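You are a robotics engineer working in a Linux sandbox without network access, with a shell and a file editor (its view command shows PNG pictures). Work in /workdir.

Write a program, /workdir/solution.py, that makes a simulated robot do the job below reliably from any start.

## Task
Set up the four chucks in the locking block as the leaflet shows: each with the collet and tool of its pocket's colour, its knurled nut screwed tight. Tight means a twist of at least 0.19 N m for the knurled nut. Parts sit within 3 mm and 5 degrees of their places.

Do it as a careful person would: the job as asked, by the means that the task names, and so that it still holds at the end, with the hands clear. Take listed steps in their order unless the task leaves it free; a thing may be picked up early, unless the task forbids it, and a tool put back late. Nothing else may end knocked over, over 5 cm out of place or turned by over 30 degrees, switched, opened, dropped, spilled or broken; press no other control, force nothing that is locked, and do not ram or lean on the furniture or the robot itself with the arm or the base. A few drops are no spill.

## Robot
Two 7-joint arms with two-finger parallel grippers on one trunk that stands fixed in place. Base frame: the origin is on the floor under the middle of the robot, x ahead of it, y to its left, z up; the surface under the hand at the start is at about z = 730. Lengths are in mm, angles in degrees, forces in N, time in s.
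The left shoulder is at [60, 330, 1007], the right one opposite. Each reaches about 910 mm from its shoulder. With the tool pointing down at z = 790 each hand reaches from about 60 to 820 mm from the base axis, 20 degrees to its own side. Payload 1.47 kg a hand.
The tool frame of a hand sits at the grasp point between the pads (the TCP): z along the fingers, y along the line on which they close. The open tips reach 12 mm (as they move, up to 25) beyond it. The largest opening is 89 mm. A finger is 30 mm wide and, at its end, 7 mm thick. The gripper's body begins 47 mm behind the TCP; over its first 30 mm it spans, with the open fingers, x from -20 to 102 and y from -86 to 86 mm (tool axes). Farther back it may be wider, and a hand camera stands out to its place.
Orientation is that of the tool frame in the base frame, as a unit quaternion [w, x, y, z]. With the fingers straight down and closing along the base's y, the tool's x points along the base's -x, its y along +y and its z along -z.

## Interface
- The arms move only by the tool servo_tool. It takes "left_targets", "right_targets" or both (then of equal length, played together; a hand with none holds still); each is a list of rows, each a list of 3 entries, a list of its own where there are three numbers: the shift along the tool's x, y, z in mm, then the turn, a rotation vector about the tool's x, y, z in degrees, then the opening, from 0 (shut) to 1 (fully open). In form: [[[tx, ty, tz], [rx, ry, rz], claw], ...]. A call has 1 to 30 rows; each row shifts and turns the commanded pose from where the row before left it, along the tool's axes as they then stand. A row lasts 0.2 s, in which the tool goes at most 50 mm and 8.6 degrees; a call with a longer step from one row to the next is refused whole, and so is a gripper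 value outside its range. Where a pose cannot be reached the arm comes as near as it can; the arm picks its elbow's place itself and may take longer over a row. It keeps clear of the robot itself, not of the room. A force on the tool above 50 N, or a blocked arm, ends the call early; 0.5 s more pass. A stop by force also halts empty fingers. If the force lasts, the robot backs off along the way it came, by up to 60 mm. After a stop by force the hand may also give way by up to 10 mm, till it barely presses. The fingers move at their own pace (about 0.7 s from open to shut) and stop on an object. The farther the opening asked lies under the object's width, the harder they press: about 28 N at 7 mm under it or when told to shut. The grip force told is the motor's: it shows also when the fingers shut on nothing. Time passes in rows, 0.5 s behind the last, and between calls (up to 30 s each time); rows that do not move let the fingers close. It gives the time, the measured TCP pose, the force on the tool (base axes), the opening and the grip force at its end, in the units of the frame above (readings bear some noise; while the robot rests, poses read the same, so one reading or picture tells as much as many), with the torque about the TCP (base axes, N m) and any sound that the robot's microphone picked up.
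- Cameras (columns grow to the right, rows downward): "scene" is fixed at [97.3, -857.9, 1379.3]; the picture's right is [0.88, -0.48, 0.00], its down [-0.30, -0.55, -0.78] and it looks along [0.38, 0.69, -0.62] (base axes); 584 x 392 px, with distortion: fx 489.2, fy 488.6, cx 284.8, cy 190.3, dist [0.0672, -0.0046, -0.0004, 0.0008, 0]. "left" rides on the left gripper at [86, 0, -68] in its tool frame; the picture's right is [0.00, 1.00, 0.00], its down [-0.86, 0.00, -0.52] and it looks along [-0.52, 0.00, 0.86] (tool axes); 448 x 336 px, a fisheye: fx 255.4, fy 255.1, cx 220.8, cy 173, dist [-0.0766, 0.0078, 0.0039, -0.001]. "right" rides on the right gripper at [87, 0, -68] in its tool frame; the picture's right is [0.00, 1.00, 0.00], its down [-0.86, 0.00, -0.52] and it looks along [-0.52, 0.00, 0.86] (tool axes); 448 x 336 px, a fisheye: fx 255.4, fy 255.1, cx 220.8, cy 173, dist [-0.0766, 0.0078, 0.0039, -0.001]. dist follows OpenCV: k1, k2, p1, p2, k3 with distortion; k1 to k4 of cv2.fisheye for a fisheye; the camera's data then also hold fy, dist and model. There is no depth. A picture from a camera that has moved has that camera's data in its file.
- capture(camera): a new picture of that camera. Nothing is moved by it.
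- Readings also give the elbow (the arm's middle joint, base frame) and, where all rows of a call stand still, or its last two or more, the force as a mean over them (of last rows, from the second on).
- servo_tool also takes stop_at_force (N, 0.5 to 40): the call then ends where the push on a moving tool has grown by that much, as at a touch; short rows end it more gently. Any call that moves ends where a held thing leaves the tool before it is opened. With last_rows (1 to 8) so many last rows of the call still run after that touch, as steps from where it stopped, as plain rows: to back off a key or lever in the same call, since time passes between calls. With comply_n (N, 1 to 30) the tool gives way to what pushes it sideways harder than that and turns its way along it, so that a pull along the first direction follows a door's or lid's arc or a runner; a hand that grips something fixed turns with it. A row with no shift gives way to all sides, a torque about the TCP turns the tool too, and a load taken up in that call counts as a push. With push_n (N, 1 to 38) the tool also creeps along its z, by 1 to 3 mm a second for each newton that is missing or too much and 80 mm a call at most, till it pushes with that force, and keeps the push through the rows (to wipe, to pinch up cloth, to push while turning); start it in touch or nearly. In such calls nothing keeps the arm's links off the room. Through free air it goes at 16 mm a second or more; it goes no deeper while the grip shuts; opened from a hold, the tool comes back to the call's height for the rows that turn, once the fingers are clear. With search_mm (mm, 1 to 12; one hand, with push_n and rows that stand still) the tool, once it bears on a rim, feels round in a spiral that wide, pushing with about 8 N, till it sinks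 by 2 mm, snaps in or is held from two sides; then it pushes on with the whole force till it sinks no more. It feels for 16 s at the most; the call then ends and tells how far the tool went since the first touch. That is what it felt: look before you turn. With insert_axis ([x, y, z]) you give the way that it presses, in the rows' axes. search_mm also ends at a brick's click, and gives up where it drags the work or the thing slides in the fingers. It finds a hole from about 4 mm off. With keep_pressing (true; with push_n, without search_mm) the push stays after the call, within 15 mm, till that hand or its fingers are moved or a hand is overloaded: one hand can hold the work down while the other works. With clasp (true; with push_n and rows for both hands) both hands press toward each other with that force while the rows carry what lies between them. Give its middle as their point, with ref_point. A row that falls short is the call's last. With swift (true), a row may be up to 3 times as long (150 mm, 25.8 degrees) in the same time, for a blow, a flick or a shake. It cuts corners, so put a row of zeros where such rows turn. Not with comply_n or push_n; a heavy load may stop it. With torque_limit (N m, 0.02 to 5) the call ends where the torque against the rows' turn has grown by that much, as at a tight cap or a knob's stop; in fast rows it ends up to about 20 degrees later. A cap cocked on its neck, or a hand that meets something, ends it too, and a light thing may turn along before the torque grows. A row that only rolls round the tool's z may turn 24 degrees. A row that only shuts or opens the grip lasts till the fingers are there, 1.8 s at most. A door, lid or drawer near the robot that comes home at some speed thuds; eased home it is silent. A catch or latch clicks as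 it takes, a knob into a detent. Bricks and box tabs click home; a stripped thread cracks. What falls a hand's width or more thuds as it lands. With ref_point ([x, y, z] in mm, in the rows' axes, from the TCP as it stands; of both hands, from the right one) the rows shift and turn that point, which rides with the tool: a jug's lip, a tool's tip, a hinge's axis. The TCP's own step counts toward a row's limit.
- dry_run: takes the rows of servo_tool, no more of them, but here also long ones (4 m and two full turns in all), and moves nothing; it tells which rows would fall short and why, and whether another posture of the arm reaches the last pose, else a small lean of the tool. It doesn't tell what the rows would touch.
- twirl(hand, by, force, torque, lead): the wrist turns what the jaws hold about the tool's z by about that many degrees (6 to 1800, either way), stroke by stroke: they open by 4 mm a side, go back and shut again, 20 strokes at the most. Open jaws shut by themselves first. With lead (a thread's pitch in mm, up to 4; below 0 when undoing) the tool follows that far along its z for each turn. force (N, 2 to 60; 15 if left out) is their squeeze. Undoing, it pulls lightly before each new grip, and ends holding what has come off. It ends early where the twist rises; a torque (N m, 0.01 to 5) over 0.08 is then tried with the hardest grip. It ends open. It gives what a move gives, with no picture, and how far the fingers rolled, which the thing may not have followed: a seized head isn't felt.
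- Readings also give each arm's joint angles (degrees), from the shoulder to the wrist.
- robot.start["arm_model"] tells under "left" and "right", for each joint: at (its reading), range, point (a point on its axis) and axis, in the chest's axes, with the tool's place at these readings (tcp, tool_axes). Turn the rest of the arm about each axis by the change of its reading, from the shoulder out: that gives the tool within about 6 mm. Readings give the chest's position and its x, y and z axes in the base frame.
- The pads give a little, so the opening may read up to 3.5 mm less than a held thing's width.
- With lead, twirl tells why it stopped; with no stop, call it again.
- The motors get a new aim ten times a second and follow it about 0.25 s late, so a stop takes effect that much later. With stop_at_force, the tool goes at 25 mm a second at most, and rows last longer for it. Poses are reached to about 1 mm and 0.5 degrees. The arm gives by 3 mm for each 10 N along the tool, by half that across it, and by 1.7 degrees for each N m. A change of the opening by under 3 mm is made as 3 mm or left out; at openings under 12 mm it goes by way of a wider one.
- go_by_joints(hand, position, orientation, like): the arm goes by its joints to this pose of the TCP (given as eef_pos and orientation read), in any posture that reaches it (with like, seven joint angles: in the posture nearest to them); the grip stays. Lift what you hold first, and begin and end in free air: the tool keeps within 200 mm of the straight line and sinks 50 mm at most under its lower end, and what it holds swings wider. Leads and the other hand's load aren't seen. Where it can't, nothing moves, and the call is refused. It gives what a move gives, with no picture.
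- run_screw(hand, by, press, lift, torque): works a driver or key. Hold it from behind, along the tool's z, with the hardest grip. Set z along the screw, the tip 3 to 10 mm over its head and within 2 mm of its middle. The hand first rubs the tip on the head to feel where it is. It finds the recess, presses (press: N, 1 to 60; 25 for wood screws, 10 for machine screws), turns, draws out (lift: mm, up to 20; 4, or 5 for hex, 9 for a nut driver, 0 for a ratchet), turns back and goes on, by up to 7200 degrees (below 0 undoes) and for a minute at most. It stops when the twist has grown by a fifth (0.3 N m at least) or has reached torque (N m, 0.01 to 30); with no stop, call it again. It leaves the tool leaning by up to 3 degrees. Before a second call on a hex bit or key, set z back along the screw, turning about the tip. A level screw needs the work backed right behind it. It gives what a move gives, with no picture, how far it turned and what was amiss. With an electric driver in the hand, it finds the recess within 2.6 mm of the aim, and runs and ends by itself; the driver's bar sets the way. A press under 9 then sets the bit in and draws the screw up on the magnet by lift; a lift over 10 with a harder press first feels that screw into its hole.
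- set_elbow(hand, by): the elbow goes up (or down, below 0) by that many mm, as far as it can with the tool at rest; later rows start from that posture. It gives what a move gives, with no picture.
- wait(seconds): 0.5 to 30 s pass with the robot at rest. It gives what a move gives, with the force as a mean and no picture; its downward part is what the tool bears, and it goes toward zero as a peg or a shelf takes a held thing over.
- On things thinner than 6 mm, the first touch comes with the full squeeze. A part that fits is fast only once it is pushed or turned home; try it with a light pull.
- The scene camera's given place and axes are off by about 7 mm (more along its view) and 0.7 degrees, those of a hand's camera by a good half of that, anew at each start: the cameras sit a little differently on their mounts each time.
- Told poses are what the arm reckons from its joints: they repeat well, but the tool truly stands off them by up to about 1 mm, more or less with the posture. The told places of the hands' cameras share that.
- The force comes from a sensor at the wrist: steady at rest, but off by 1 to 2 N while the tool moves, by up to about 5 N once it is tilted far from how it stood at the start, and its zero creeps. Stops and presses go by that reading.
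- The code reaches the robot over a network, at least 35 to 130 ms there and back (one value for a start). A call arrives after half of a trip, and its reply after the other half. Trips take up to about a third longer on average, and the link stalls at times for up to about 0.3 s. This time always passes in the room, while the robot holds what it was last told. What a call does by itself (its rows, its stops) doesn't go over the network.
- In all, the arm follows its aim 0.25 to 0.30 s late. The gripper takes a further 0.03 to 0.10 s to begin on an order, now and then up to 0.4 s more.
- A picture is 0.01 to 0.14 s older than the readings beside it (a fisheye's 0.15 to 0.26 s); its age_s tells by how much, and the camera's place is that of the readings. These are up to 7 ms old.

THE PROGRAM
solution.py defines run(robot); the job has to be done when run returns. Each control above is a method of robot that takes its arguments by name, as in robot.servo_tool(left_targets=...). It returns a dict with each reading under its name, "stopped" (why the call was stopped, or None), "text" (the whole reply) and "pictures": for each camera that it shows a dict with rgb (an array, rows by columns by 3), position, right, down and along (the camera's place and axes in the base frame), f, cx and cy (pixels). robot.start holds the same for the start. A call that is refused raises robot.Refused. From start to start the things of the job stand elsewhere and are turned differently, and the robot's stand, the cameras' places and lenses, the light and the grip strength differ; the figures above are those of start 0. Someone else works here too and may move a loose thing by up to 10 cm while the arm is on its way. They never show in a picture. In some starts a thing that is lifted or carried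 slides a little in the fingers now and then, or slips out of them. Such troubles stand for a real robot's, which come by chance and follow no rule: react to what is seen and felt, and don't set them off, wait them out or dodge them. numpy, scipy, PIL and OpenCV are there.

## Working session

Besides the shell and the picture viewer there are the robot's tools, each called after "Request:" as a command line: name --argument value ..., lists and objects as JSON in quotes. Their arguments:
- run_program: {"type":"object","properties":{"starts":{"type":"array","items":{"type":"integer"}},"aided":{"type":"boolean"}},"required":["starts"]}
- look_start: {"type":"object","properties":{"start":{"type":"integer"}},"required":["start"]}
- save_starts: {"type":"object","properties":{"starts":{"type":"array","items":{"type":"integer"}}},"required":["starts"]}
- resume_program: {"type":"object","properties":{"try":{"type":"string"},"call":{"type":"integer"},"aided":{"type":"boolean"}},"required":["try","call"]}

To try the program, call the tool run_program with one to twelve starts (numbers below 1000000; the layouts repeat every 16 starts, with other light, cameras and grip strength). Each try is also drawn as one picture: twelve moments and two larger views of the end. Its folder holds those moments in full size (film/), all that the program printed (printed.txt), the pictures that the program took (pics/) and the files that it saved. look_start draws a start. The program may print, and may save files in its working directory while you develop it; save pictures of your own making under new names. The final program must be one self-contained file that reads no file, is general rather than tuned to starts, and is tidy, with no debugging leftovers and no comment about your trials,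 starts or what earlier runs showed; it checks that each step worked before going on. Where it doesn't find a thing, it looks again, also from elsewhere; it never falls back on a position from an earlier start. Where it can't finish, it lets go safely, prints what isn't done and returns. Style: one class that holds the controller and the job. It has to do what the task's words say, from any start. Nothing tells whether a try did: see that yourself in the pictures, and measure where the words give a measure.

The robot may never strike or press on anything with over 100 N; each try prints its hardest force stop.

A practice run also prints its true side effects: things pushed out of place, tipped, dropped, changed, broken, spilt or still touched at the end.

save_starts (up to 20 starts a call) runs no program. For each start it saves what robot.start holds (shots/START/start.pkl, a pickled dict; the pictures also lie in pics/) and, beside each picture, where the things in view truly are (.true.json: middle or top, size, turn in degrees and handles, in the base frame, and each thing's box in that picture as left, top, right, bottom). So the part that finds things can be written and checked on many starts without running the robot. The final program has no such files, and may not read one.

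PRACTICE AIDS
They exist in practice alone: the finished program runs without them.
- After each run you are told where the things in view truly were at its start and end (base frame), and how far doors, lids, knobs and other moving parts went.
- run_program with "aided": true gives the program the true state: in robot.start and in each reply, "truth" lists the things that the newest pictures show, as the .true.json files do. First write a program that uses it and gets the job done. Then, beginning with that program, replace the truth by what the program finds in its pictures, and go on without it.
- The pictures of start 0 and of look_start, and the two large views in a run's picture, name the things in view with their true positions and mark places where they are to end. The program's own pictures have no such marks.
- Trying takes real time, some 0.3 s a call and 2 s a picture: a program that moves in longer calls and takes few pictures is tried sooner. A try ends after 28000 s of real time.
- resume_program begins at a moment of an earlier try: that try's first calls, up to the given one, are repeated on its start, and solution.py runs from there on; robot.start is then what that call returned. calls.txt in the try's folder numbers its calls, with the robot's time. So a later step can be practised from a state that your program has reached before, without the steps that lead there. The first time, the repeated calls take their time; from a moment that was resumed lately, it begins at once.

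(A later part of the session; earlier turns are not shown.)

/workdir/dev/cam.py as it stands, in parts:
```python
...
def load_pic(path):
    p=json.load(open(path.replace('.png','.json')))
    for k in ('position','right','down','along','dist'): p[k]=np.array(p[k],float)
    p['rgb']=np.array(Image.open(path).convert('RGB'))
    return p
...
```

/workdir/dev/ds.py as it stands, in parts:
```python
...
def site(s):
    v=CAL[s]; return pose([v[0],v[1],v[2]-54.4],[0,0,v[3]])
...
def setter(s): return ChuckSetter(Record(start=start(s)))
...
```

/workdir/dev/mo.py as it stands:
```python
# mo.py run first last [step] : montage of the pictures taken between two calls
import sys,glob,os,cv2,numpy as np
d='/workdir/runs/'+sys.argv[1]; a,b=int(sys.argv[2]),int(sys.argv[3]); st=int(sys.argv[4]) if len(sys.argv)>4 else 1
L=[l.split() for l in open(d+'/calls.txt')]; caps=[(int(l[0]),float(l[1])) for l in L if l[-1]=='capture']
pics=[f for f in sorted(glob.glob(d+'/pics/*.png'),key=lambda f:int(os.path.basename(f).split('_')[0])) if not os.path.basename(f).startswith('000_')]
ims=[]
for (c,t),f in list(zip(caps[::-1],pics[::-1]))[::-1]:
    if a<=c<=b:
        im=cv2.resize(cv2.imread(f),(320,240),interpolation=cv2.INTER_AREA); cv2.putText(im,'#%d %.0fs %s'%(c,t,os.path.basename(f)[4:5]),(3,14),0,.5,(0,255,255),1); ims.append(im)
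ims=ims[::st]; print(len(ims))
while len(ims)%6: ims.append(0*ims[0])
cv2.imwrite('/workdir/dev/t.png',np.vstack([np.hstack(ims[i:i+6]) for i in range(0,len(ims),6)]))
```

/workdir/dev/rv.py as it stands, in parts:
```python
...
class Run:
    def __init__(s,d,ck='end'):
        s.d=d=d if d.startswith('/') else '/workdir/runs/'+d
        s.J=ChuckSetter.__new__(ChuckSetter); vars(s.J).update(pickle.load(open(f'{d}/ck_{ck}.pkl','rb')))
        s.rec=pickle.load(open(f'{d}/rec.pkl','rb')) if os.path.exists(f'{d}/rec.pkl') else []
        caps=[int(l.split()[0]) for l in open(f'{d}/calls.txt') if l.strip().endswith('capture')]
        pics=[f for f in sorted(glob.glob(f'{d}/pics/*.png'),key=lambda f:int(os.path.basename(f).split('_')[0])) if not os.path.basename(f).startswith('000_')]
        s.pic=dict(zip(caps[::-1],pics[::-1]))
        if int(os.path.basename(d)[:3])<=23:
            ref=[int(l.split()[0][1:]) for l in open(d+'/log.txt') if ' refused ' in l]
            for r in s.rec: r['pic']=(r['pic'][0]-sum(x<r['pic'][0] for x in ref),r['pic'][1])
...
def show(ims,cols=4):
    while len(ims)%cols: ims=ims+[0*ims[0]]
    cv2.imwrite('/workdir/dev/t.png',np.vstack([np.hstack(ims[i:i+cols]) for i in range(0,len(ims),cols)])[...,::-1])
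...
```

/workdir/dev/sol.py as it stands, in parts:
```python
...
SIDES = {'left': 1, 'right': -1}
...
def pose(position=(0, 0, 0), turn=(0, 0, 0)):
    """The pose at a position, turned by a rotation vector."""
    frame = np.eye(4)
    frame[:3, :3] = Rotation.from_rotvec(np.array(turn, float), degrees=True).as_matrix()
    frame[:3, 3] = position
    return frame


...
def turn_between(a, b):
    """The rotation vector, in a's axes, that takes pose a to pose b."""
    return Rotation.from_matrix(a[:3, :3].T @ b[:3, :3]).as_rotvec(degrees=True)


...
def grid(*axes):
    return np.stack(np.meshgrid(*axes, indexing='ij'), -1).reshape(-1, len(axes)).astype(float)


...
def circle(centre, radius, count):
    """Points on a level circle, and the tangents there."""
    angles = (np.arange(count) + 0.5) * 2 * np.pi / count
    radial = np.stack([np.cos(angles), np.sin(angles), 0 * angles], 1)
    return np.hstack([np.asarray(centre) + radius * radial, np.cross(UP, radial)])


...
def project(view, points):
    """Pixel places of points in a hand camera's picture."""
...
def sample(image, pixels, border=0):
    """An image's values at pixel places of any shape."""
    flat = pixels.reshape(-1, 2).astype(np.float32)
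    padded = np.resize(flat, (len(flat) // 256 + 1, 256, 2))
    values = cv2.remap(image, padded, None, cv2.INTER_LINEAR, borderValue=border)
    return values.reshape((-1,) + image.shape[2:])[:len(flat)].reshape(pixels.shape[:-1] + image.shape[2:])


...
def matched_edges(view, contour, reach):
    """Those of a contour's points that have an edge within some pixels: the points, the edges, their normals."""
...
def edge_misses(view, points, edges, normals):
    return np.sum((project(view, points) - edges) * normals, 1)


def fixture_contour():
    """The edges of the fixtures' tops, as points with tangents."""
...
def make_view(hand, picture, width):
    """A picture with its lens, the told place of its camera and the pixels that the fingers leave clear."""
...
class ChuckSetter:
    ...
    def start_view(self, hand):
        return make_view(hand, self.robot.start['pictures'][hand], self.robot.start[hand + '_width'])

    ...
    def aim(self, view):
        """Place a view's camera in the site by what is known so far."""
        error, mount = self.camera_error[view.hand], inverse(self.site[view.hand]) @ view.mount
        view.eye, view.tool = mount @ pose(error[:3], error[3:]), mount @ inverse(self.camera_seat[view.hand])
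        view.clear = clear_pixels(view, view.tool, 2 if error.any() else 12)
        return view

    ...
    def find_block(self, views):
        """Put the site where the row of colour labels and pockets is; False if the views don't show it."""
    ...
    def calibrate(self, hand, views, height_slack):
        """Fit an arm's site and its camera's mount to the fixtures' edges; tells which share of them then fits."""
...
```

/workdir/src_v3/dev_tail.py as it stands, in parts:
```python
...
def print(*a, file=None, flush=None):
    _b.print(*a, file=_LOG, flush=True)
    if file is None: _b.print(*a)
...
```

```bash
cd /workdir/dev && cat > q1.py <<'EOF'
from rv import *
run,st='034_start133',133
d='/workdir/runs/'+run; J=setter(st)
pics=[f for f in sorted(glob.glob(f'{d}/pics/*.png'),key=lambda f:int(os.path.basename(f).split('_')[0])) if not os.path.basename(f).startswith('000_')]
V=[J.start_view(h) for h in SIDES]
print(J.find_block(V),J.site['left'][:3,3],turn_between(np.eye(4),J.site['left']))
V+=[make_view('left',load_pic(f),88.8) for f in pics]
own=[v for v in V if v.hand=='left']; rough=J.site['left'].copy(); h='left'
res=[]
for shift in sorted(grid((0, -10, 10), (0, -10, 10), (0, -10, 10)), key=np.linalg.norm)[:27]:
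    J.site[h], J.camera_error[h] = rough @ pose(shift), np.zeros(6)
    s=J.calibrate(h,own,10.0); print(shift,'%.3f'%s,J.site[h][:3,3],turn_between(np.eye(4),J.site[h])[2].round(2),J.camera_error[h]); res.append((s,J.site[h].copy(),J.camera_error[h].copy()))
_,J.site[h],J.camera_error[h]=max(res,key=lambda r:r[0])
ims=[]
C=fixture_contour()
for v in own:
    J.aim(v); im=cv2.resize(v.rgb,None,fx=1.4,fy=1.4); P,E,N=matched_edges(v,C,2); m=edge_misses(v,P,E,N)
    print(np.count_nonzero(sample(v.clear,project(v,C[:,:3]))),len(P),np.exp(-m**2).sum().round(), np.median(np.abs(m)).round(2))
    for u in project(v,C[:,:3]): cv2.circle(im,tuple(((u+.5)*1.4-.5).round().astype(int)),1,(255,0,0),-1)
    for u,k in zip(project(v,P),m): cv2.circle(im,tuple(((u+.5)*1.4-.5).round().astype(int)),1,(0,255,0) if abs(k)<.7 else (255,255,0),-1)
    ims.append(im)
show(ims[1:],3)
EOF
OMP_NUM_THREADS=1 python3 q1.py
```

```text
True [623.  81. 742.] [0. 0. 6.]
[0. 0. 0.] 0.157 [629.66  81.37 733.31] 6.0 [-0.38 -5.32 -0.54 -0.54  0.73  0.19]
[  0.   0. -10.] 0.153 [627.15  81.06 736.8 ] 6.19 [ 0.3   0.88 -3.04 -0.01  0.58  0.24]
[ 0.  0. 10.] 0.143 [628.76  81.54 745.85] 4.86 [  5.91 -12.65   8.07  -2.24  -1.09  -0.65]
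[  0. -10.   0.] 0.134 [632.93  76.38 730.87] 6.12 [  3.18 -14.42  15.65  -2.19  -0.63  -0.28]
[ 0. 10.  0.] 0.152 [628.1   85.   736.96] 5.87 [  1.85 -10.04   0.07  -1.5    0.36   0.14]
[-10.   0.   0.] 0.148 [620.45  81.67 733.64] 5.76 [-1.21 -1.76  0.96 -0.28  0.76  0.2 ]
[10.  0.  0.] 0.223 [634.61  81.17 739.62] 2.91 [ 5.04  0.95 -5.26 -0.23  0.12  0.09]
[  0. -10. -10.] 0.154 [626.95  78.84 737.52] 5.94 [ 1.09 -0.45 -5.67 -0.29  0.52  0.47]
[  0. -10.  10.] 0.134 [625.95  75.09 752.1 ] 5.1 [  0.28 -17.12   1.69  -3.48   0.41   0.21]
[  0.  10. -10.] 0.137 [625.96  88.55 737.1 ] 6.25 [-3.81  5.81 -2.77  0.46  0.36 -0.41]
[ 0. 10. 10.] 0.148 [630.63  86.22 730.28] 5.64 [  1.89 -14.61   8.3   -1.58   0.36  -0.01]
[-10.   0. -10.] 0.153 [619.1   81.43 733.92] 5.34 [-1.04  0.24  0.38 -0.06  0.62  0.7 ]
[-10.   0.  10.] 0.135 [617.3   82.02 748.45] 5.58 [11.72 -1.63 -0.49 -0.19 -2.17 -0.8 ]
[-10. -10.   0.] 0.130 [618.33  74.71 746.49] 6.45 [ 0.79 -6.7   1.31 -2.01 -0.21 -0.56]
[-10.  10.   0.] 0.146 [620.87  84.8  731.41] 5.72 [ 2.95 -4.53  3.9  -0.33  0.3   0.26]
[ 10.   0. -10.] 0.209 [633.42  81.48 740.13] 3.02 [ 3.64  0.87 -5.24 -0.31  0.28  0.27]
[10.  0. 10.] 0.155 [639.66  83.02 734.06] 5.3 [ 2.08 -9.06  6.82 -1.29  0.38 -1.46]
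[ 10. -10.   0.] 0.153 [641.41  79.52 722.7 ] 5.26 [ -0.88 -16.69  19.62  -1.88   0.22  -1.18]
[10. 10.  0.] 0.199 [636.51  82.85 739.36] 3.59 [ 4.63 -0.54 -2.52 -0.36  0.23 -0.01]
[-10. -10. -10.] 0.144 [618.46  80.39 737.51] 6.46 [-2.57  1.26 -3.73 -0.16  0.9   0.11]
[-10. -10.  10.] 0.129 [618.49  72.36 732.25] 4.73 [  7.87 -19.31  17.57  -2.33  -0.75   1.14]
[-10.  10. -10.] 0.138 [619.49  85.75 737.74] 5.97 [ 2.52  4.53 -5.34  0.35 -0.23 -0.15]
[-10.  10.  10.] 0.138 [616.77  87.62 747.41] 5.24 [-0.16 -7.51 -6.87 -1.4   0.44  0.64]
[ 10. -10. -10.] 0.203 [633.7   81.15 738.81] 3.37 [ 3.87 -0.31 -4.43 -0.36  0.25  0.13]
[ 10. -10.  10.] 0.146 [634.17  74.37 743.39] 4.45 [ -0.81 -13.56  11.05  -2.29   0.76  -0.11]
[ 10.  10. -10.] 0.170 [633.12  87.76 739.1 ] 3.69 [-3.48 -1.3  -3.88 -0.7   0.33  0.9 ]
[10. 10. 10.] 0.175 [636.39  85.97 740.56] 4.12 [ 3.55 -2.48 -0.59 -0.55  0.28 -0.03]
349 197 101.0 0.85
290 127 60.0 0.95
219 89 37.0 1.01
300 141 69.0 0.79
353 178 88.0 0.87
305 136 67.0 0.87
246 107 49.0 0.96
276 126 57.0 1.02
268 111 50.0 1.0
327 148 72.0 0.82
```

View /workdir/dev/t.png

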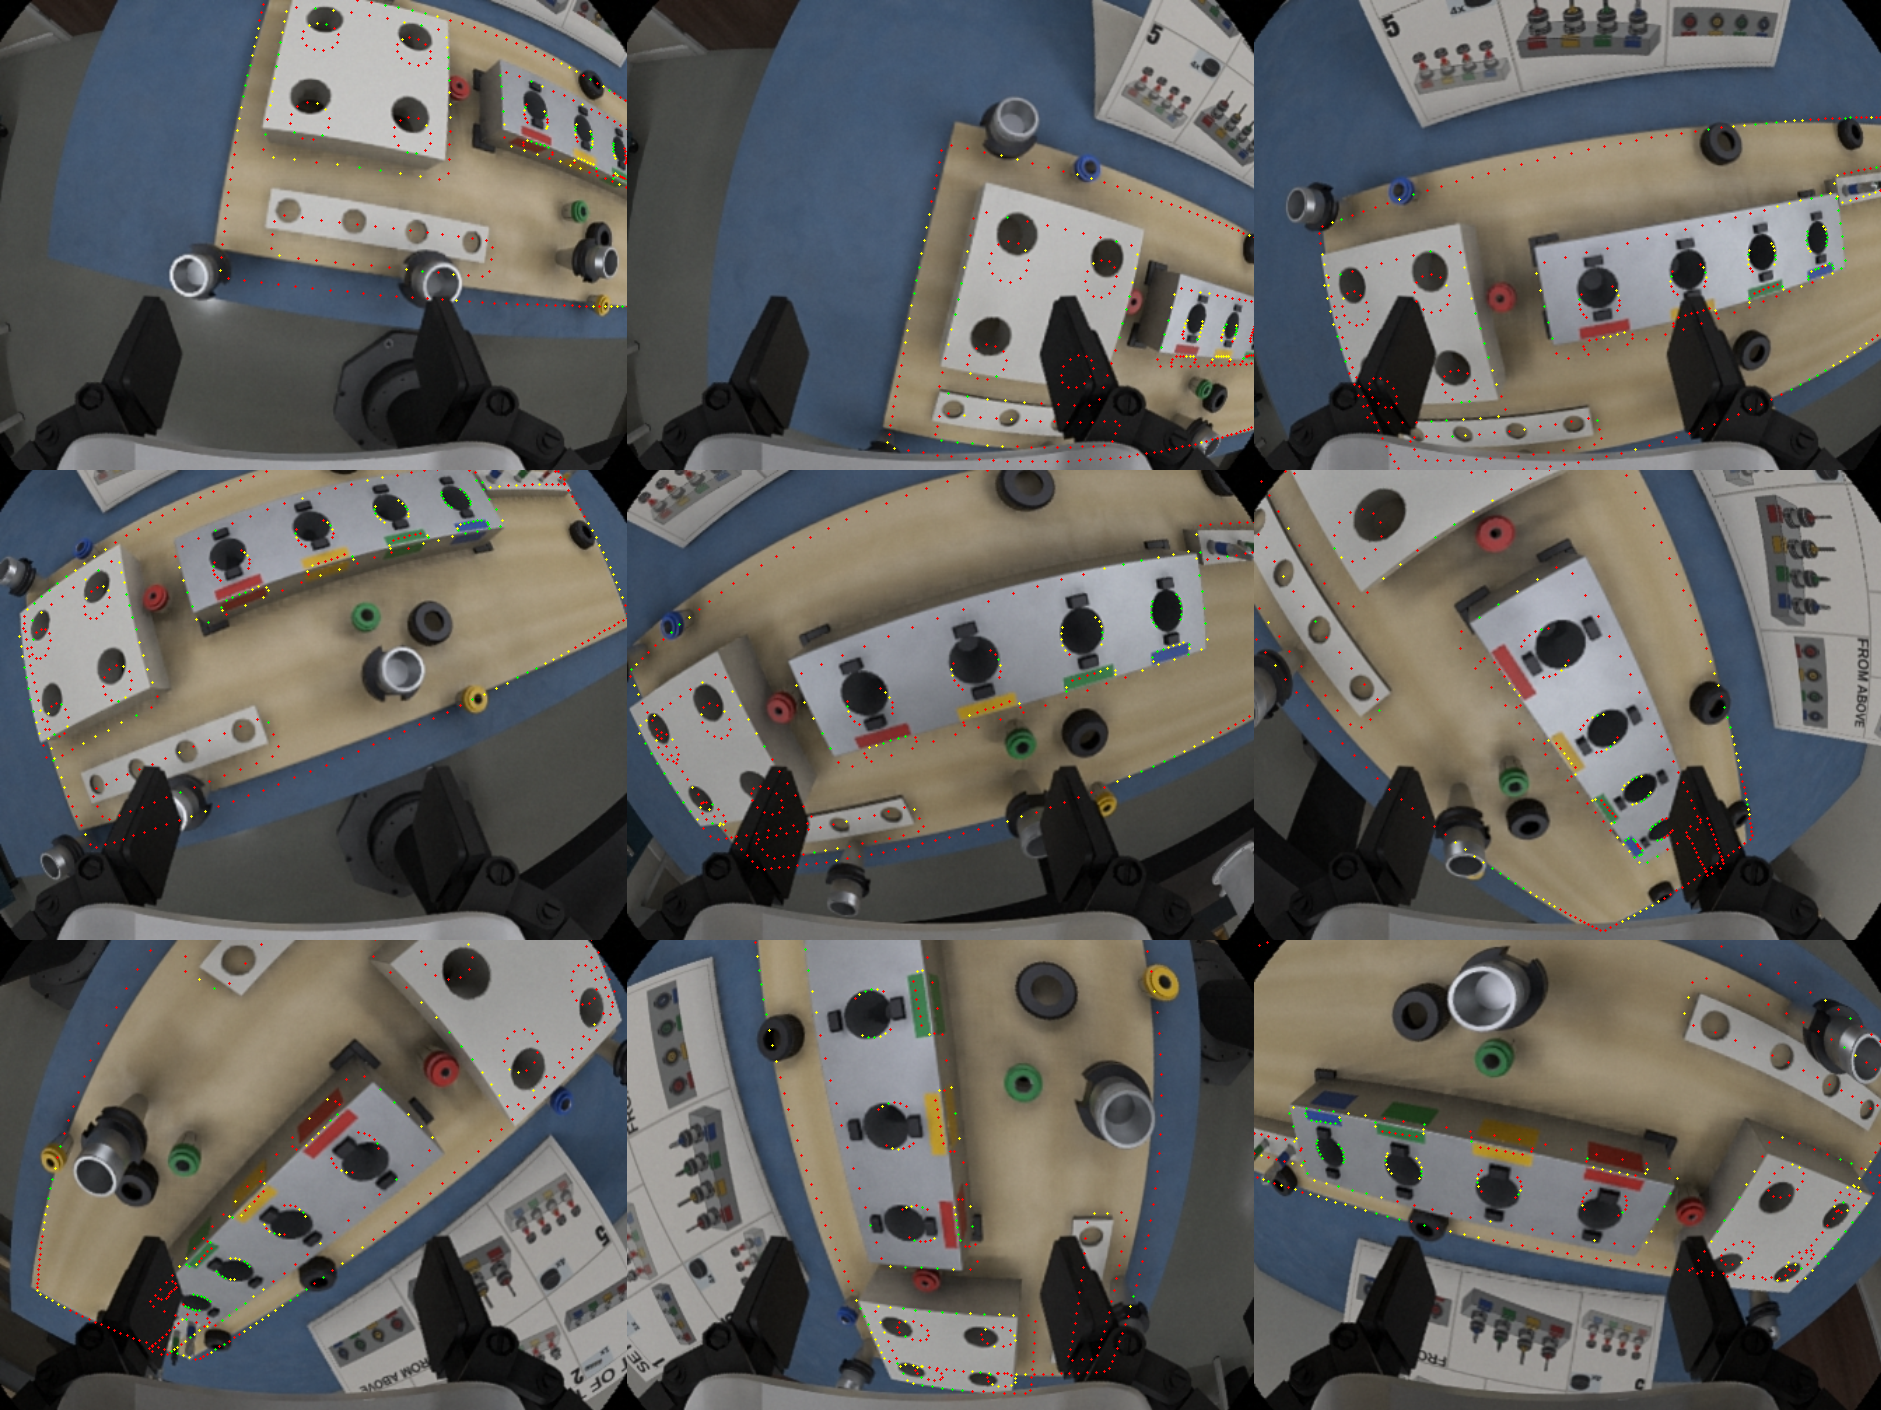

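```bash
cd /workdir && cat src/s6_job.py | sed -n 200,576p
```

```text
            self.lower(hand, stroke.last, 8.0, 2.0)
            self.lower(hand, pose(-3 * stroke.course.ahead) @ self.tool(hand))
        self.log('nudge', part, hand, stroke.cost, stroke.course.rolls, touched, first[:3, 3], first[:3, 0], stroke.course.ahead, (stroke.last - first)[:3, 3], (self.tool(hand) - first)[:3, 3])
        self.require_free(self.glide(hand, raised(self.tool(hand), above + 40), 10.0))

    def track(self, part, hand):
        """Put a part's pose right by a look from where the hand is, and give the change; raises if it isn't there."""
        view = self.read(self.snap(hand))
        stage(view, self.others(part))
        slack = np.array((1, 1, 0.1, 0, 0, 1) if is_standing(part) else (1, 1, 0.5, 1, 1, 1))
        near, far = polish(part, [view], slack, reaches=(2, 2)), polish(part, [view], 2 * slack, reaches=(6, 4, 3, 2))
        fit, share = far if far[1] > near[1] + 0.12 else near
        score, sight = support(fit, [view])
        self.log('track', part, fit, share, score, sight)
        if share < PRESENT_SHARE and score <= 0.5 * sight:
            raise RuntimeError('the %s is no longer where it was' % name_of(part))
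        change, part.pose = fit.pose @ inverse(part.pose), fit.pose
        return change

    def take(self, move):
        """Pick a part up, and check that it is in the fingers."""
        hand, part, grasp = move.hand, move.part, move.grasp
        width, ground = move.grip.width, self.ground()
        above = max(18 - hand_room(ground, grasp[None], (move.opening,))[0], 20)
        self.set_fingers(hand, move.opening)
        self.travel(hand, raised(grasp, max(above, top_of(part) + 40 - grasp[2, 3])))
        grasp = self.track(part, hand) @ grasp
        self.line_up(hand, raised(grasp, self.tool(hand)[2, 3] - grasp[2, 3]), 0.8)
        touched = self.lower(hand, grasp, 4.0, 5.0)
        grasp = self.track(part, hand) @ grasp
        if touched and self.tool(hand)[2, 3] > grasp[2, 3] + 3:
            raise RuntimeError('the fingers met something over the %s' % name_of(part))
        if not touched:
            self.line_up(hand, grasp, 0.8)
            if width < 15 and not is_standing(part):
                self.lower(hand, raised(grasp, -3), 2.5, 0.5)
        self.set_fingers(hand, 0.0)
        self.log('shut', part)
        if not narrowest(width) < self.width(hand) < width + 3:
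            self.set_fingers(hand, move.opening)
            raise RuntimeError('the fingers did not close on the %s' % name_of(part))
        self.load = Record(hand=hand, part=part, grip=move.grip, hold=squared(inverse(self.tool(hand)) @ part.pose))
        rise = 12 - room_over(self.ground().wide, part.pose[None], skin_of(part.model, 4.0))[0]
        # A part that is taken from the side may swing down as it rises.
        rise += move.grip.pivot[2] * (1 - abs(part.pose[2, 2]))
        self.require_free(self.glide(hand, raised(self.tool(hand), max(rise, 25)), 10.0))
        self.check_load()

    def draw_in(self, hand):
        """Bring a hand's load away from the table's near edge while it is still low, as far as the way is free."""
        ground, start, now = self.ground(wary=True), self.tool(hand), self.joints(hand)
        for shift in np.arange(TABLE_EDGES[0][0] + EDGE_BERTH - start[0, 3], 20, -20):
            last = self.overhead(hand, pose((shift, 0, 10)) @ start, -np.inf, now)
            if last and self.way_room(hand, ground, now, last[1]).min() > 8:
                self.log('drawn', None, hand, start[:3, 3], shift)
                return self.require_free(self.glide(hand, last[0]))

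    def holds_load(self):
        return narrowest(self.load.grip.width) < self.width(self.load.hand)

    def check_load(self):
        """Put the pose of the held part right by a new view; gives that view and whether the part has slid far."""
        load = self.load
        view = self.read(self.snap(load.hand))
        if not self.holds_load():
            raise RuntimeError('the %s has left the fingers' % name_of(load.part))
        stage(view, self.others(load.part))
        load.part.pose = view.tool @ load.hold
        fit = with_slots(fit_in_hand(load.part, load.grip.pivot, view), [view], trust=0.8)
        self.log('hold', load.part, fit, polish(fit, [view], np.full(6, 0.01), reaches=(2,))[1])
        slid = part_gap(fit, load.part) > 4 or np.linalg.norm(turn_between(fit.pose, load.part.pose)) > 12
        load.part.pose, load.hold = fit.pose, inverse(view.tool) @ fit.pose
        return view, slid

    # ------------------------------------------------------------------------------------------ placing

    def seat_shift(self, seat, view):
        """By how much a view shows a seat to lie off where the arm reckons it to be."""
        if seat.final and self.stacks[seat.pocket]:
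            base = self.stacks[seat.pocket][:2][-1]
            stage(view, self.others(base))
            return (polish(base, [view], (1, 1, 0, 0, 0, 0), reaches=(3, 2, 1.5))[0].pose - base.pose)[:3, 3]
        stage(view, self.parts)
        contour = fixture_contour()
        rows, columns, _ = pixels_in_sight(view, contour[:, :3])
        shown = view.depth[rows, columns] > np.linalg.norm(contour[:, :3] - view.eye[:3, 3], axis=1) - 8
        near = np.linalg.norm((contour[:, :3] - seat.pose[:3, 3])[:, :2], axis=1) < 100
        points, *edges = matched_edges(view, contour[shown & near], 3)
        shift = least_squares(lambda shift: np.append(edge_misses(view, points + (*shift, 0), *edges), shift),
                              np.zeros(2), loss='cauchy', f_scale=0.6).x
        return np.append(shift, 0)

    def hover(self, seats):
        """Carry the held part over the best of some seats; gives the placing, put right by a look from there."""
        load = self.load
        for _ in range(3):
            place = self.placing(seats)
            if place is None:
                raise RuntimeError('the hand cannot place the %s as it holds it' % name_of(load.part))
            place.above = 12 - room_over(self.ground().wide, place.goal[None], skin_of(load.part.model, 4.0))[0]
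            self.travel(load.hand, raised(place.goal, place.above) @ inverse(load.hold))
            view, slid = self.check_load()
            if not slid:
                shift = self.seat_shift(place.seat, view)
                self.log('shift', load.part, shift)
                place.goal = pose(shift) @ place.goal
                return place
        raise RuntimeError('the %s keeps sliding in the fingers' % name_of(load.part))

    def insert(self, place):
        """Lower the held part into its seat, trying round about where it catches; gives how far short it stays."""
        load = self.load
        hand, kind = load.hand, KINDS[load.part.model[0]]

        def tool_at(goal, height):
            return raised(goal, height) @ inverse(load.hold)

        def shortfall():
            return (self.tool(hand) @ load.hold - place.goal)[2, 3]

        mouth = kind.mouth if place.seat.final else place.above - 9
        self.line_up(hand, tool_at(place.goal, place.above), 0.8)
        if self.lower(hand, tool_at(place.goal, mouth), kind.push, 4.0):
            if place.seat.keyed or shortfall() > mouth + 20:
                return shortfall()
            mouth = shortfall() + 3
        across = unit(self.tool(hand)[:3, 1] * (1, 1, 0))
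        tries = TURNED_TRIES if place.seat.keyed else SHIFTED_TRIES
        for x, y, turn in tries if place.seat.final or mouth > 15 else tries[:1]:
            goal = pose(x * np.cross(across, -UP) + y * across) @ place.goal @ turned('z', turn)
            if shortfall() < mouth - 1:
                self.require_free(self.glide(hand, raised(self.tool(hand), mouth - shortfall())))
            self.line_up(hand, tool_at(goal, mouth))
            self.lower(hand, tool_at(goal, place.drop or -3), kind.push, 1.5)
            self.call('wait', seconds=0.5)
            self.log('down', load.part, (x, y, turn), shortfall())
            if shortfall() > self.leeway(place, kind.home) and not (x or y or turn) and self.check_load()[1]:
                break
            if shortfall() < self.leeway(place, kind.home) or not self.holds_load():
                break
        return shortfall()

    @staticmethod
    def leeway(place, limit):
        """How far short of a seat a part may stay."""
        if place.seat.final:
            return max(limit, place.drop + 2)
        return max(min(limit, place.above - 20), place.drop + 5)

    def put(self, seats):
        """Bring the held part to one of some seats and let it go there; gives that seat."""
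        hand, part = self.load.hand, self.load.part
        for _ in range(2):
            place = self.hover(seats)
            short = self.insert(place)
            askew = angle_between((self.tool(hand) @ self.load.hold)[:3, 2], place.goal[:3, 2])
            if short < self.leeway(place, KINDS[part.model[0]].caught) and askew < 12 and self.holds_load():
                self.let_go()
                part.pose = place.goal
                return place.seat
            self.require_free(self.glide(hand, raised(self.tool(hand), max(place.above - short, 15)), 10.0))
            self.check_load()
        raise RuntimeError('the %s does not go into its place' % name_of(part))

    def let_go(self):
        load, self.load = self.load, None
        load.part.pose = self.tool(load.hand) @ load.hold
        self.set_fingers(load.hand, load.grip.width + 9)

    def withdraw(self, hand):
        """Raise a hand till it is clear of all under it."""
        rise = 15 - hand_room(self.ground(), self.tool(hand)[None], (0, self.width(hand)))[0]
        if rise > 0:
            self.require_free(self.glide(hand, raised(self.tool(hand), max(rise, 30)), 10.0))

    def sits_right(self, part, hand):
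        """Whether a look from where the hand is shows a part at the place and height where it should be."""
        view = self.read(self.snap(hand))
        stage(view, self.others(part))
        fit, share = polish(part, [view], (0.4, 0.4, 3, 1, 1, 1), reaches=(6, 4, 3, 2))
        score, sight = support(fit, [view])
        self.log('check', part, fit, share, score, sight)
        return part_gap(fit, part) < 3.2 and share > PRESENT_SHARE and sight > 50 and score > 0.05 * sight

    def stack_up(self, part, seat):
        part.pose, part.seated = seat.pose, True
        self.stacks[seat.pocket].append(part)

    def tighten(self, pocket):
        """Screw a nut down till its twist is reached, and see that it has gone down."""
        nut, ground = self.stacks[pocket][-1], self.ground()
        goals = pose((*POCKETS[pocket], TWIRL_HEIGHTS[0])) @ turns_about_z() @ turned('y', 180)
        costs = {hand: self.reach_costs(hand, ground, goals) + self.misgivings(hand, goals) + 5 * (hand in self.parked)
                 + turn_angles(goals, self.tool(hand)) / 60 for hand in SIDES}
        hand = min(costs, key=lambda hand: costs[hand].min())
        goal = goals[costs[hand].argmin()]
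        self.failures.append(Record(hand=hand, grasp=goal))
        self.set_fingers(hand, width_of(nut.model) + 16)
        self.travel(hand, raised(goal, 80))
        shift = pose(self.seat_shift(Record(final=True, pocket=pocket), self.read(self.snap(hand))))
        goal = shift @ goal
        self.line_up(hand, raised(goal, 80), 0.8)
        if self.lower(hand, goal, 5.0, 5.0):
            raise RuntimeError('the fingers met something over the nut')
        for height in TWIRL_HEIGHTS:
            self.line_up(hand, raised(goal, height - goal[2, 3]) @ turned('z', turn_between(goal, self.tool(hand))[2]))
            reply = self.call('twirl', hand=hand, by=360 * (height - TWIRL_FLOOR) / THREAD_LEAD, force=20,
                              torque=NUT_TWIST, lead=THREAD_LEAD)
            self.log('twirl', nut, reply['stopped'], reply.get('fingers rolled'), self.tool(hand)[2, 3])
            self.opening[hand] = self.width(hand)
            if reply['stopped']:
                break
        nut.pose = shift @ pose((*POCKETS[pocket], KINDS['nut'].seat - NUT_TRAVEL))
        self.withdraw(hand)
        self.tight[pocket] = self.sits_right(nut, hand) and 'rose to the torque' in str(reply['stopped'])

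    # ------------------------------------------------------------------------------------------ the job

    def search(self, point=None):
        """Look for the missing parts: first round a point where one was lost, then over the whole table."""
        views = []
        if point is not None:
            views = self.close_views(np.append(point[:2], 50), 4)
            self.review(views)
        for turn, hand in product((0, 90, -90), sorted(SIDES, key=lambda hand: hand in self.parked)):
            if self.missing():
                views += [self.read(view) for view in self.table_views(hand, turn)]
                self.review(views)

    def inspect(self, part):
        """A part as it is seen from close by: the same with its pose put right, one found there anew, or None."""
        point = patch_of(part)
        views = self.close_views(point, 2, target=part)
        if is_standing(part) and self.confirm(part, views):
            return part
        for count in (4, 6):
            views = self.close_views(point, count, views, part)
            self.review(views, point)
            near = [other for other in self.parts if other.model == part.model and other.sure and not other.seated
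                    and np.linalg.norm(patch_of(other) - point) < 25]
            if near or part.model in self.missing():
                break
        return near[0] if near else None

    def advance(self, part):
        """Make one move that brings a part nearer to its seat."""
        part = self.inspect(part)
        if part is None:
            return
        for seat in self.final_seats(part):
            if part_gap(part, moved(part, seat.pose)) < 2.2:
                return self.stack_up(part, seat)
        tried = sum(np.linalg.norm(failed.grasp[:3, 3] - patch_of(part)) < 50 for failed in self.failures)
        move = self.plan_for(part)
        if move is None or (tried % 4 == 3 and self.plan_nudge(part)):
            return self.nudge(part)
        self.log('plan', move.part, move)
        self.failures.append(move)
        self.take(move)
        self.draw_in(move.hand)
        seat = self.put(self.final_seats(move.part) if move.seat.final else [move.seat])
        self.withdraw(move.hand)
        if not seat.final or self.sits_right(move.part, move.hand):
            self.failures.pop()
            if seat.final:
                self.stack_up(move.part, seat)

    def stand_aside(self):
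        self.put(self.standing_seats(self.load.part))

    def carry_aside(self):
        """Bring the held part, however it lies in the fingers, over a free spot of the board."""
        hand = self.load.hand
        for spot in self.free_spots(self.load.part):
            goal = pose(spot + 120 * UP - (self.tool(hand) @ self.load.hold)[:3, 3]) @ self.tool(hand)
            if self.overhead(hand, raised(goal, -100), -np.inf):
                return self.travel(hand, goal)

    def put_aside(self):
        """Free the hand of its load: stand it in a spare place, or else lower it till it touches and let it go."""
        for way in (self.stand_aside, self.carry_aside):
            if self.load and self.holds_load():
                self.succeeds(way)
        if self.load and self.holds_load():
            self.lower(self.load.hand, raised(self.tool(self.load.hand), -300), 5.0, 5.0)
            self.let_go()

    def recover(self):
        """After a move that failed: get the hands free and clear, and look for what has left them."""
        lost = self.load
        self.put_aside()
        self.load, point = None, lost and self.tool(lost.hand)[:3, 3]
        for hand in SIDES:
            self.withdraw(hand)
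        if lost:
            self.parts = self.others(lost.part)
        if self.jolted and self.leaflet is not None:
            for hand in SIDES:
                self.calibrate(hand, self.site_views(hand), 0.01)
            self.jolted = False
        if lost:
            self.search(point)

    def succeeds(self, step, *arguments):
        """Take a step; if it fails, say why and give False."""
        try:
            step(*arguments)
        except (RuntimeError, ValueError, LookupError, cv2.error, self.robot.Refused) as trouble:
            print('Trouble:', trouble)
            return False
        return True

    def attempt(self, step, *arguments):
        """Take a step, and recover from what goes wrong in it; tells whether nothing did."""
        if self.succeeds(step, *arguments):
            return True
        if not self.succeeds(self.recover):
            self.succeeds(self.recover)
        return False

    def urgency(self, part, troubles):
        """A key to sort by: first what gave no trouble, lies close to the block, stands upright, is near the hand.

        Tools go in from the far end of the block, so that none is carried over another.
        """
        patch = patch_of(part)
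        return (sum(np.linalg.norm(patch - spot) < 25 for spot in troubles),
                is_standing(part) or abs(patch[0]) > 90 or abs(patch[1]) > 200, not is_standing(part),
                part.model[0] == 'tool' and part.model[1], self.nearer_hand(patch) in self.parked)

    def fit_all(self, kind):
        """Seat the four parts of one kind."""
        troubles, sought = [], []
        for _ in range(36):
            if self.missing() and sought.count(self.missing()) < 2:
                sought.append(self.missing())
                self.attempt(self.search)
            ready = [part for part in self.parts
                     if part.model[0] == kind and not part.seated and self.final_seats(part)]
            if not ready:
                return
            part = min(ready, key=lambda part: self.urgency(part, troubles))
            spot = patch_of(part)
            if not self.attempt(self.advance, part):
                troubles.append(spot)

    def tighten_all(self):
        for _, pocket in product(range(3), range(len(POCKETS))):
            if len(self.stacks[pocket]) == len(KINDS) and not self.tight[pocket]:
                self.attempt(self.tighten, pocket)

    def report(self):
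        """Print what isn't done."""
        for colour, stack, tight in zip(COLOURS, self.stacks, self.tight):
            if len(stack) < len(KINDS):
                print('Not done: the %s pocket lacks its %s.' % (colour, ', '.join(list(KINDS)[len(stack):])))
            elif not tight:
                print('Not done: the nut in the %s pocket is not known to be tight.' % colour)
        if all(self.tight):
            print('All four chucks are set up and their nuts are tight.')

    def run(self):
        """Do the whole job, and end with both hands clear of it."""
        if self.attempt(self.survey):
            for kind in KINDS:
                self.checkpoint(kind)
                self.fit_all(kind)
            self.checkpoint('tighten')
            self.tighten_all()
        for hand in SIDES:
            if hand not in self.parked:
                self.attempt(self.park, hand)
        self.report()


def run(robot):
    ChuckSetter(robot).run()
```

```bash
cd /workdir && sed -n 136,216p src/s4_class.py; awk '{printf "%s:%s:%s ", $1, int($2), substr($4,1,2)} END {print ""}' runs/034_start138/calls.txt | tr ' ' '\n' | grep -n "tw" | head -20; python3 dev/mo.py 034_start138 470 720
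```

```text
    # ------------------------------------------------------------------------------------------ the parts

    def missing(self):
        """The kinds of part of which fewer are known than the job needs."""
        known = [part.model for part in self.parts]
        return [model for model in OUTLINES if known.count(model) < (4 if model[1] is None else 1)]

    def others(self, part):
        return [other for other in self.parts if other is not part]

    def detect(self, views, rivals=()):
        """Add the missing parts that the views show: the plainest first, those whose edges don't fit last."""
        count, rivals, unsure = None, list(rivals), []
        while self.missing() and count != len(self.parts):
            count = len(self.parts)
            for view in views:
                stage(view, self.parts)
            material = {model: BLACK if model[1] is None else model[1] for model in self.missing()}
            found = seeds(sorted(set(material.values())), views)
            rivals += [fit_at(model, seed, best_views(views, seed, 5))
                       for model in material for seed in found[material[model]] if self.could_be_at(seed)]
            while rivals := self.ranked(rivals, views):
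                guess = rivals.pop(0)
                near = best_views(views, patch_of(guess), 6)
                part, share = settle(guess, near, self.final_seats(guess), 30 if guess.model[1] is None else 8)
                score, sight = support(part, near)
                self.log('found', part, share, score, sight)
                part.sure = share > SURE_SHARE
                if part.sure:
                    self.adopt(part, views)
                elif score > 0.5 * sight:
                    unsure.append((share, part))
        for _, part in sorted(unsure, key=lambda pair: -pair[0]):
            self.adopt(part, views)

    def could_be_at(self, point):
        """Whether a point lies before or beside the leaflet, whose pictures show parts too."""
        behind, across, _ = carried(inverse(self.leaflet), point)
        return behind < -8 or abs(across) > LEAFLET.width / 2 + 30

    def ranked(self, rivals, views):
        """Those of some guesses at missing parts that the views' colours speak for, the strongest first."""
        rivals = [part for part in rivals if part.model in self.missing()]
        supports = [support(part, best_views(views, patch_of(part), 8)) for part in rivals]
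        order = np.argsort([-score for score, _ in supports])
        return [rivals[k] for k in order if supports[k][0] > 0.25 * supports[k][1]]

    def adopt(self, part, views):
        if part.model in self.missing() and self.could_be_at(patch_of(part)):
            if not any(coincide(part, other) for other in self.parts):
                self.parts.append(with_slots(part, best_views(views, patch_of(part), 6)))
                for view in views:
                    stage(view, self.parts)

    def review(self, views, point=None):
        """Drop the loose parts that new views speak against or that lie round a point, and find them anew."""
        doubtful = []
        for part in [part for part in self.parts if not part.seated]:
            near = best_views(views, patch_of(part), 4)
            for view in near:
                stage(view, self.others(part))
            score, sight = support(part, near)
            if point is not None and np.linalg.norm(patch_of(part) - point) < 70:
                doubtful.append(part)
            elif len(near) > 1 and sight > 60 and score < 0.12 * sight:
                if polish(part, near, (1, 1, 1, 1, 1, 1), reaches=(3, 2))[1] < PRESENT_SHARE:
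                    doubtful.append(part)
        self.parts = [part for part in self.parts if not any(part is other for other in doubtful)]
        self.detect(views, doubtful)

    def confirm(self, part, views):
        """Bring a standing part's pose up to date with new views; False if they don't show it so."""
        for view in views:
            stage(view, self.others(part))
        fit, share = settle(part, views, self.final_seats(part))
        score, sight = support(fit, views)
        self.log('seen', fit, share, score, sight)
        if score <= 0.15 * sight or share < 0.45 or not is_standing(fit):
            return False
        vars(part).update(vars(with_slots(fit, views)), sure=True)
        return True
1003:1003:1457:tw
1005:1005:1479:tw
1016:1016:1559:tw
1018:1018:1583:tw
1028:1028:1668:tw
54
```

```bash
cd /workdir && python3 dev/mo.py 034_start138 560 800; python3 - <<'EOF'
import cv2
im=cv2.imread('/workdir/dev/t.png'); print(im.shape)
cv2.imwrite('/workdir/dev/t.png',cv2.resize(im,None,fx=.85,fy=.85,interpolation=cv2.INTER_AREA))
EOF
```

```text
61
(2640, 1920, 3)
```

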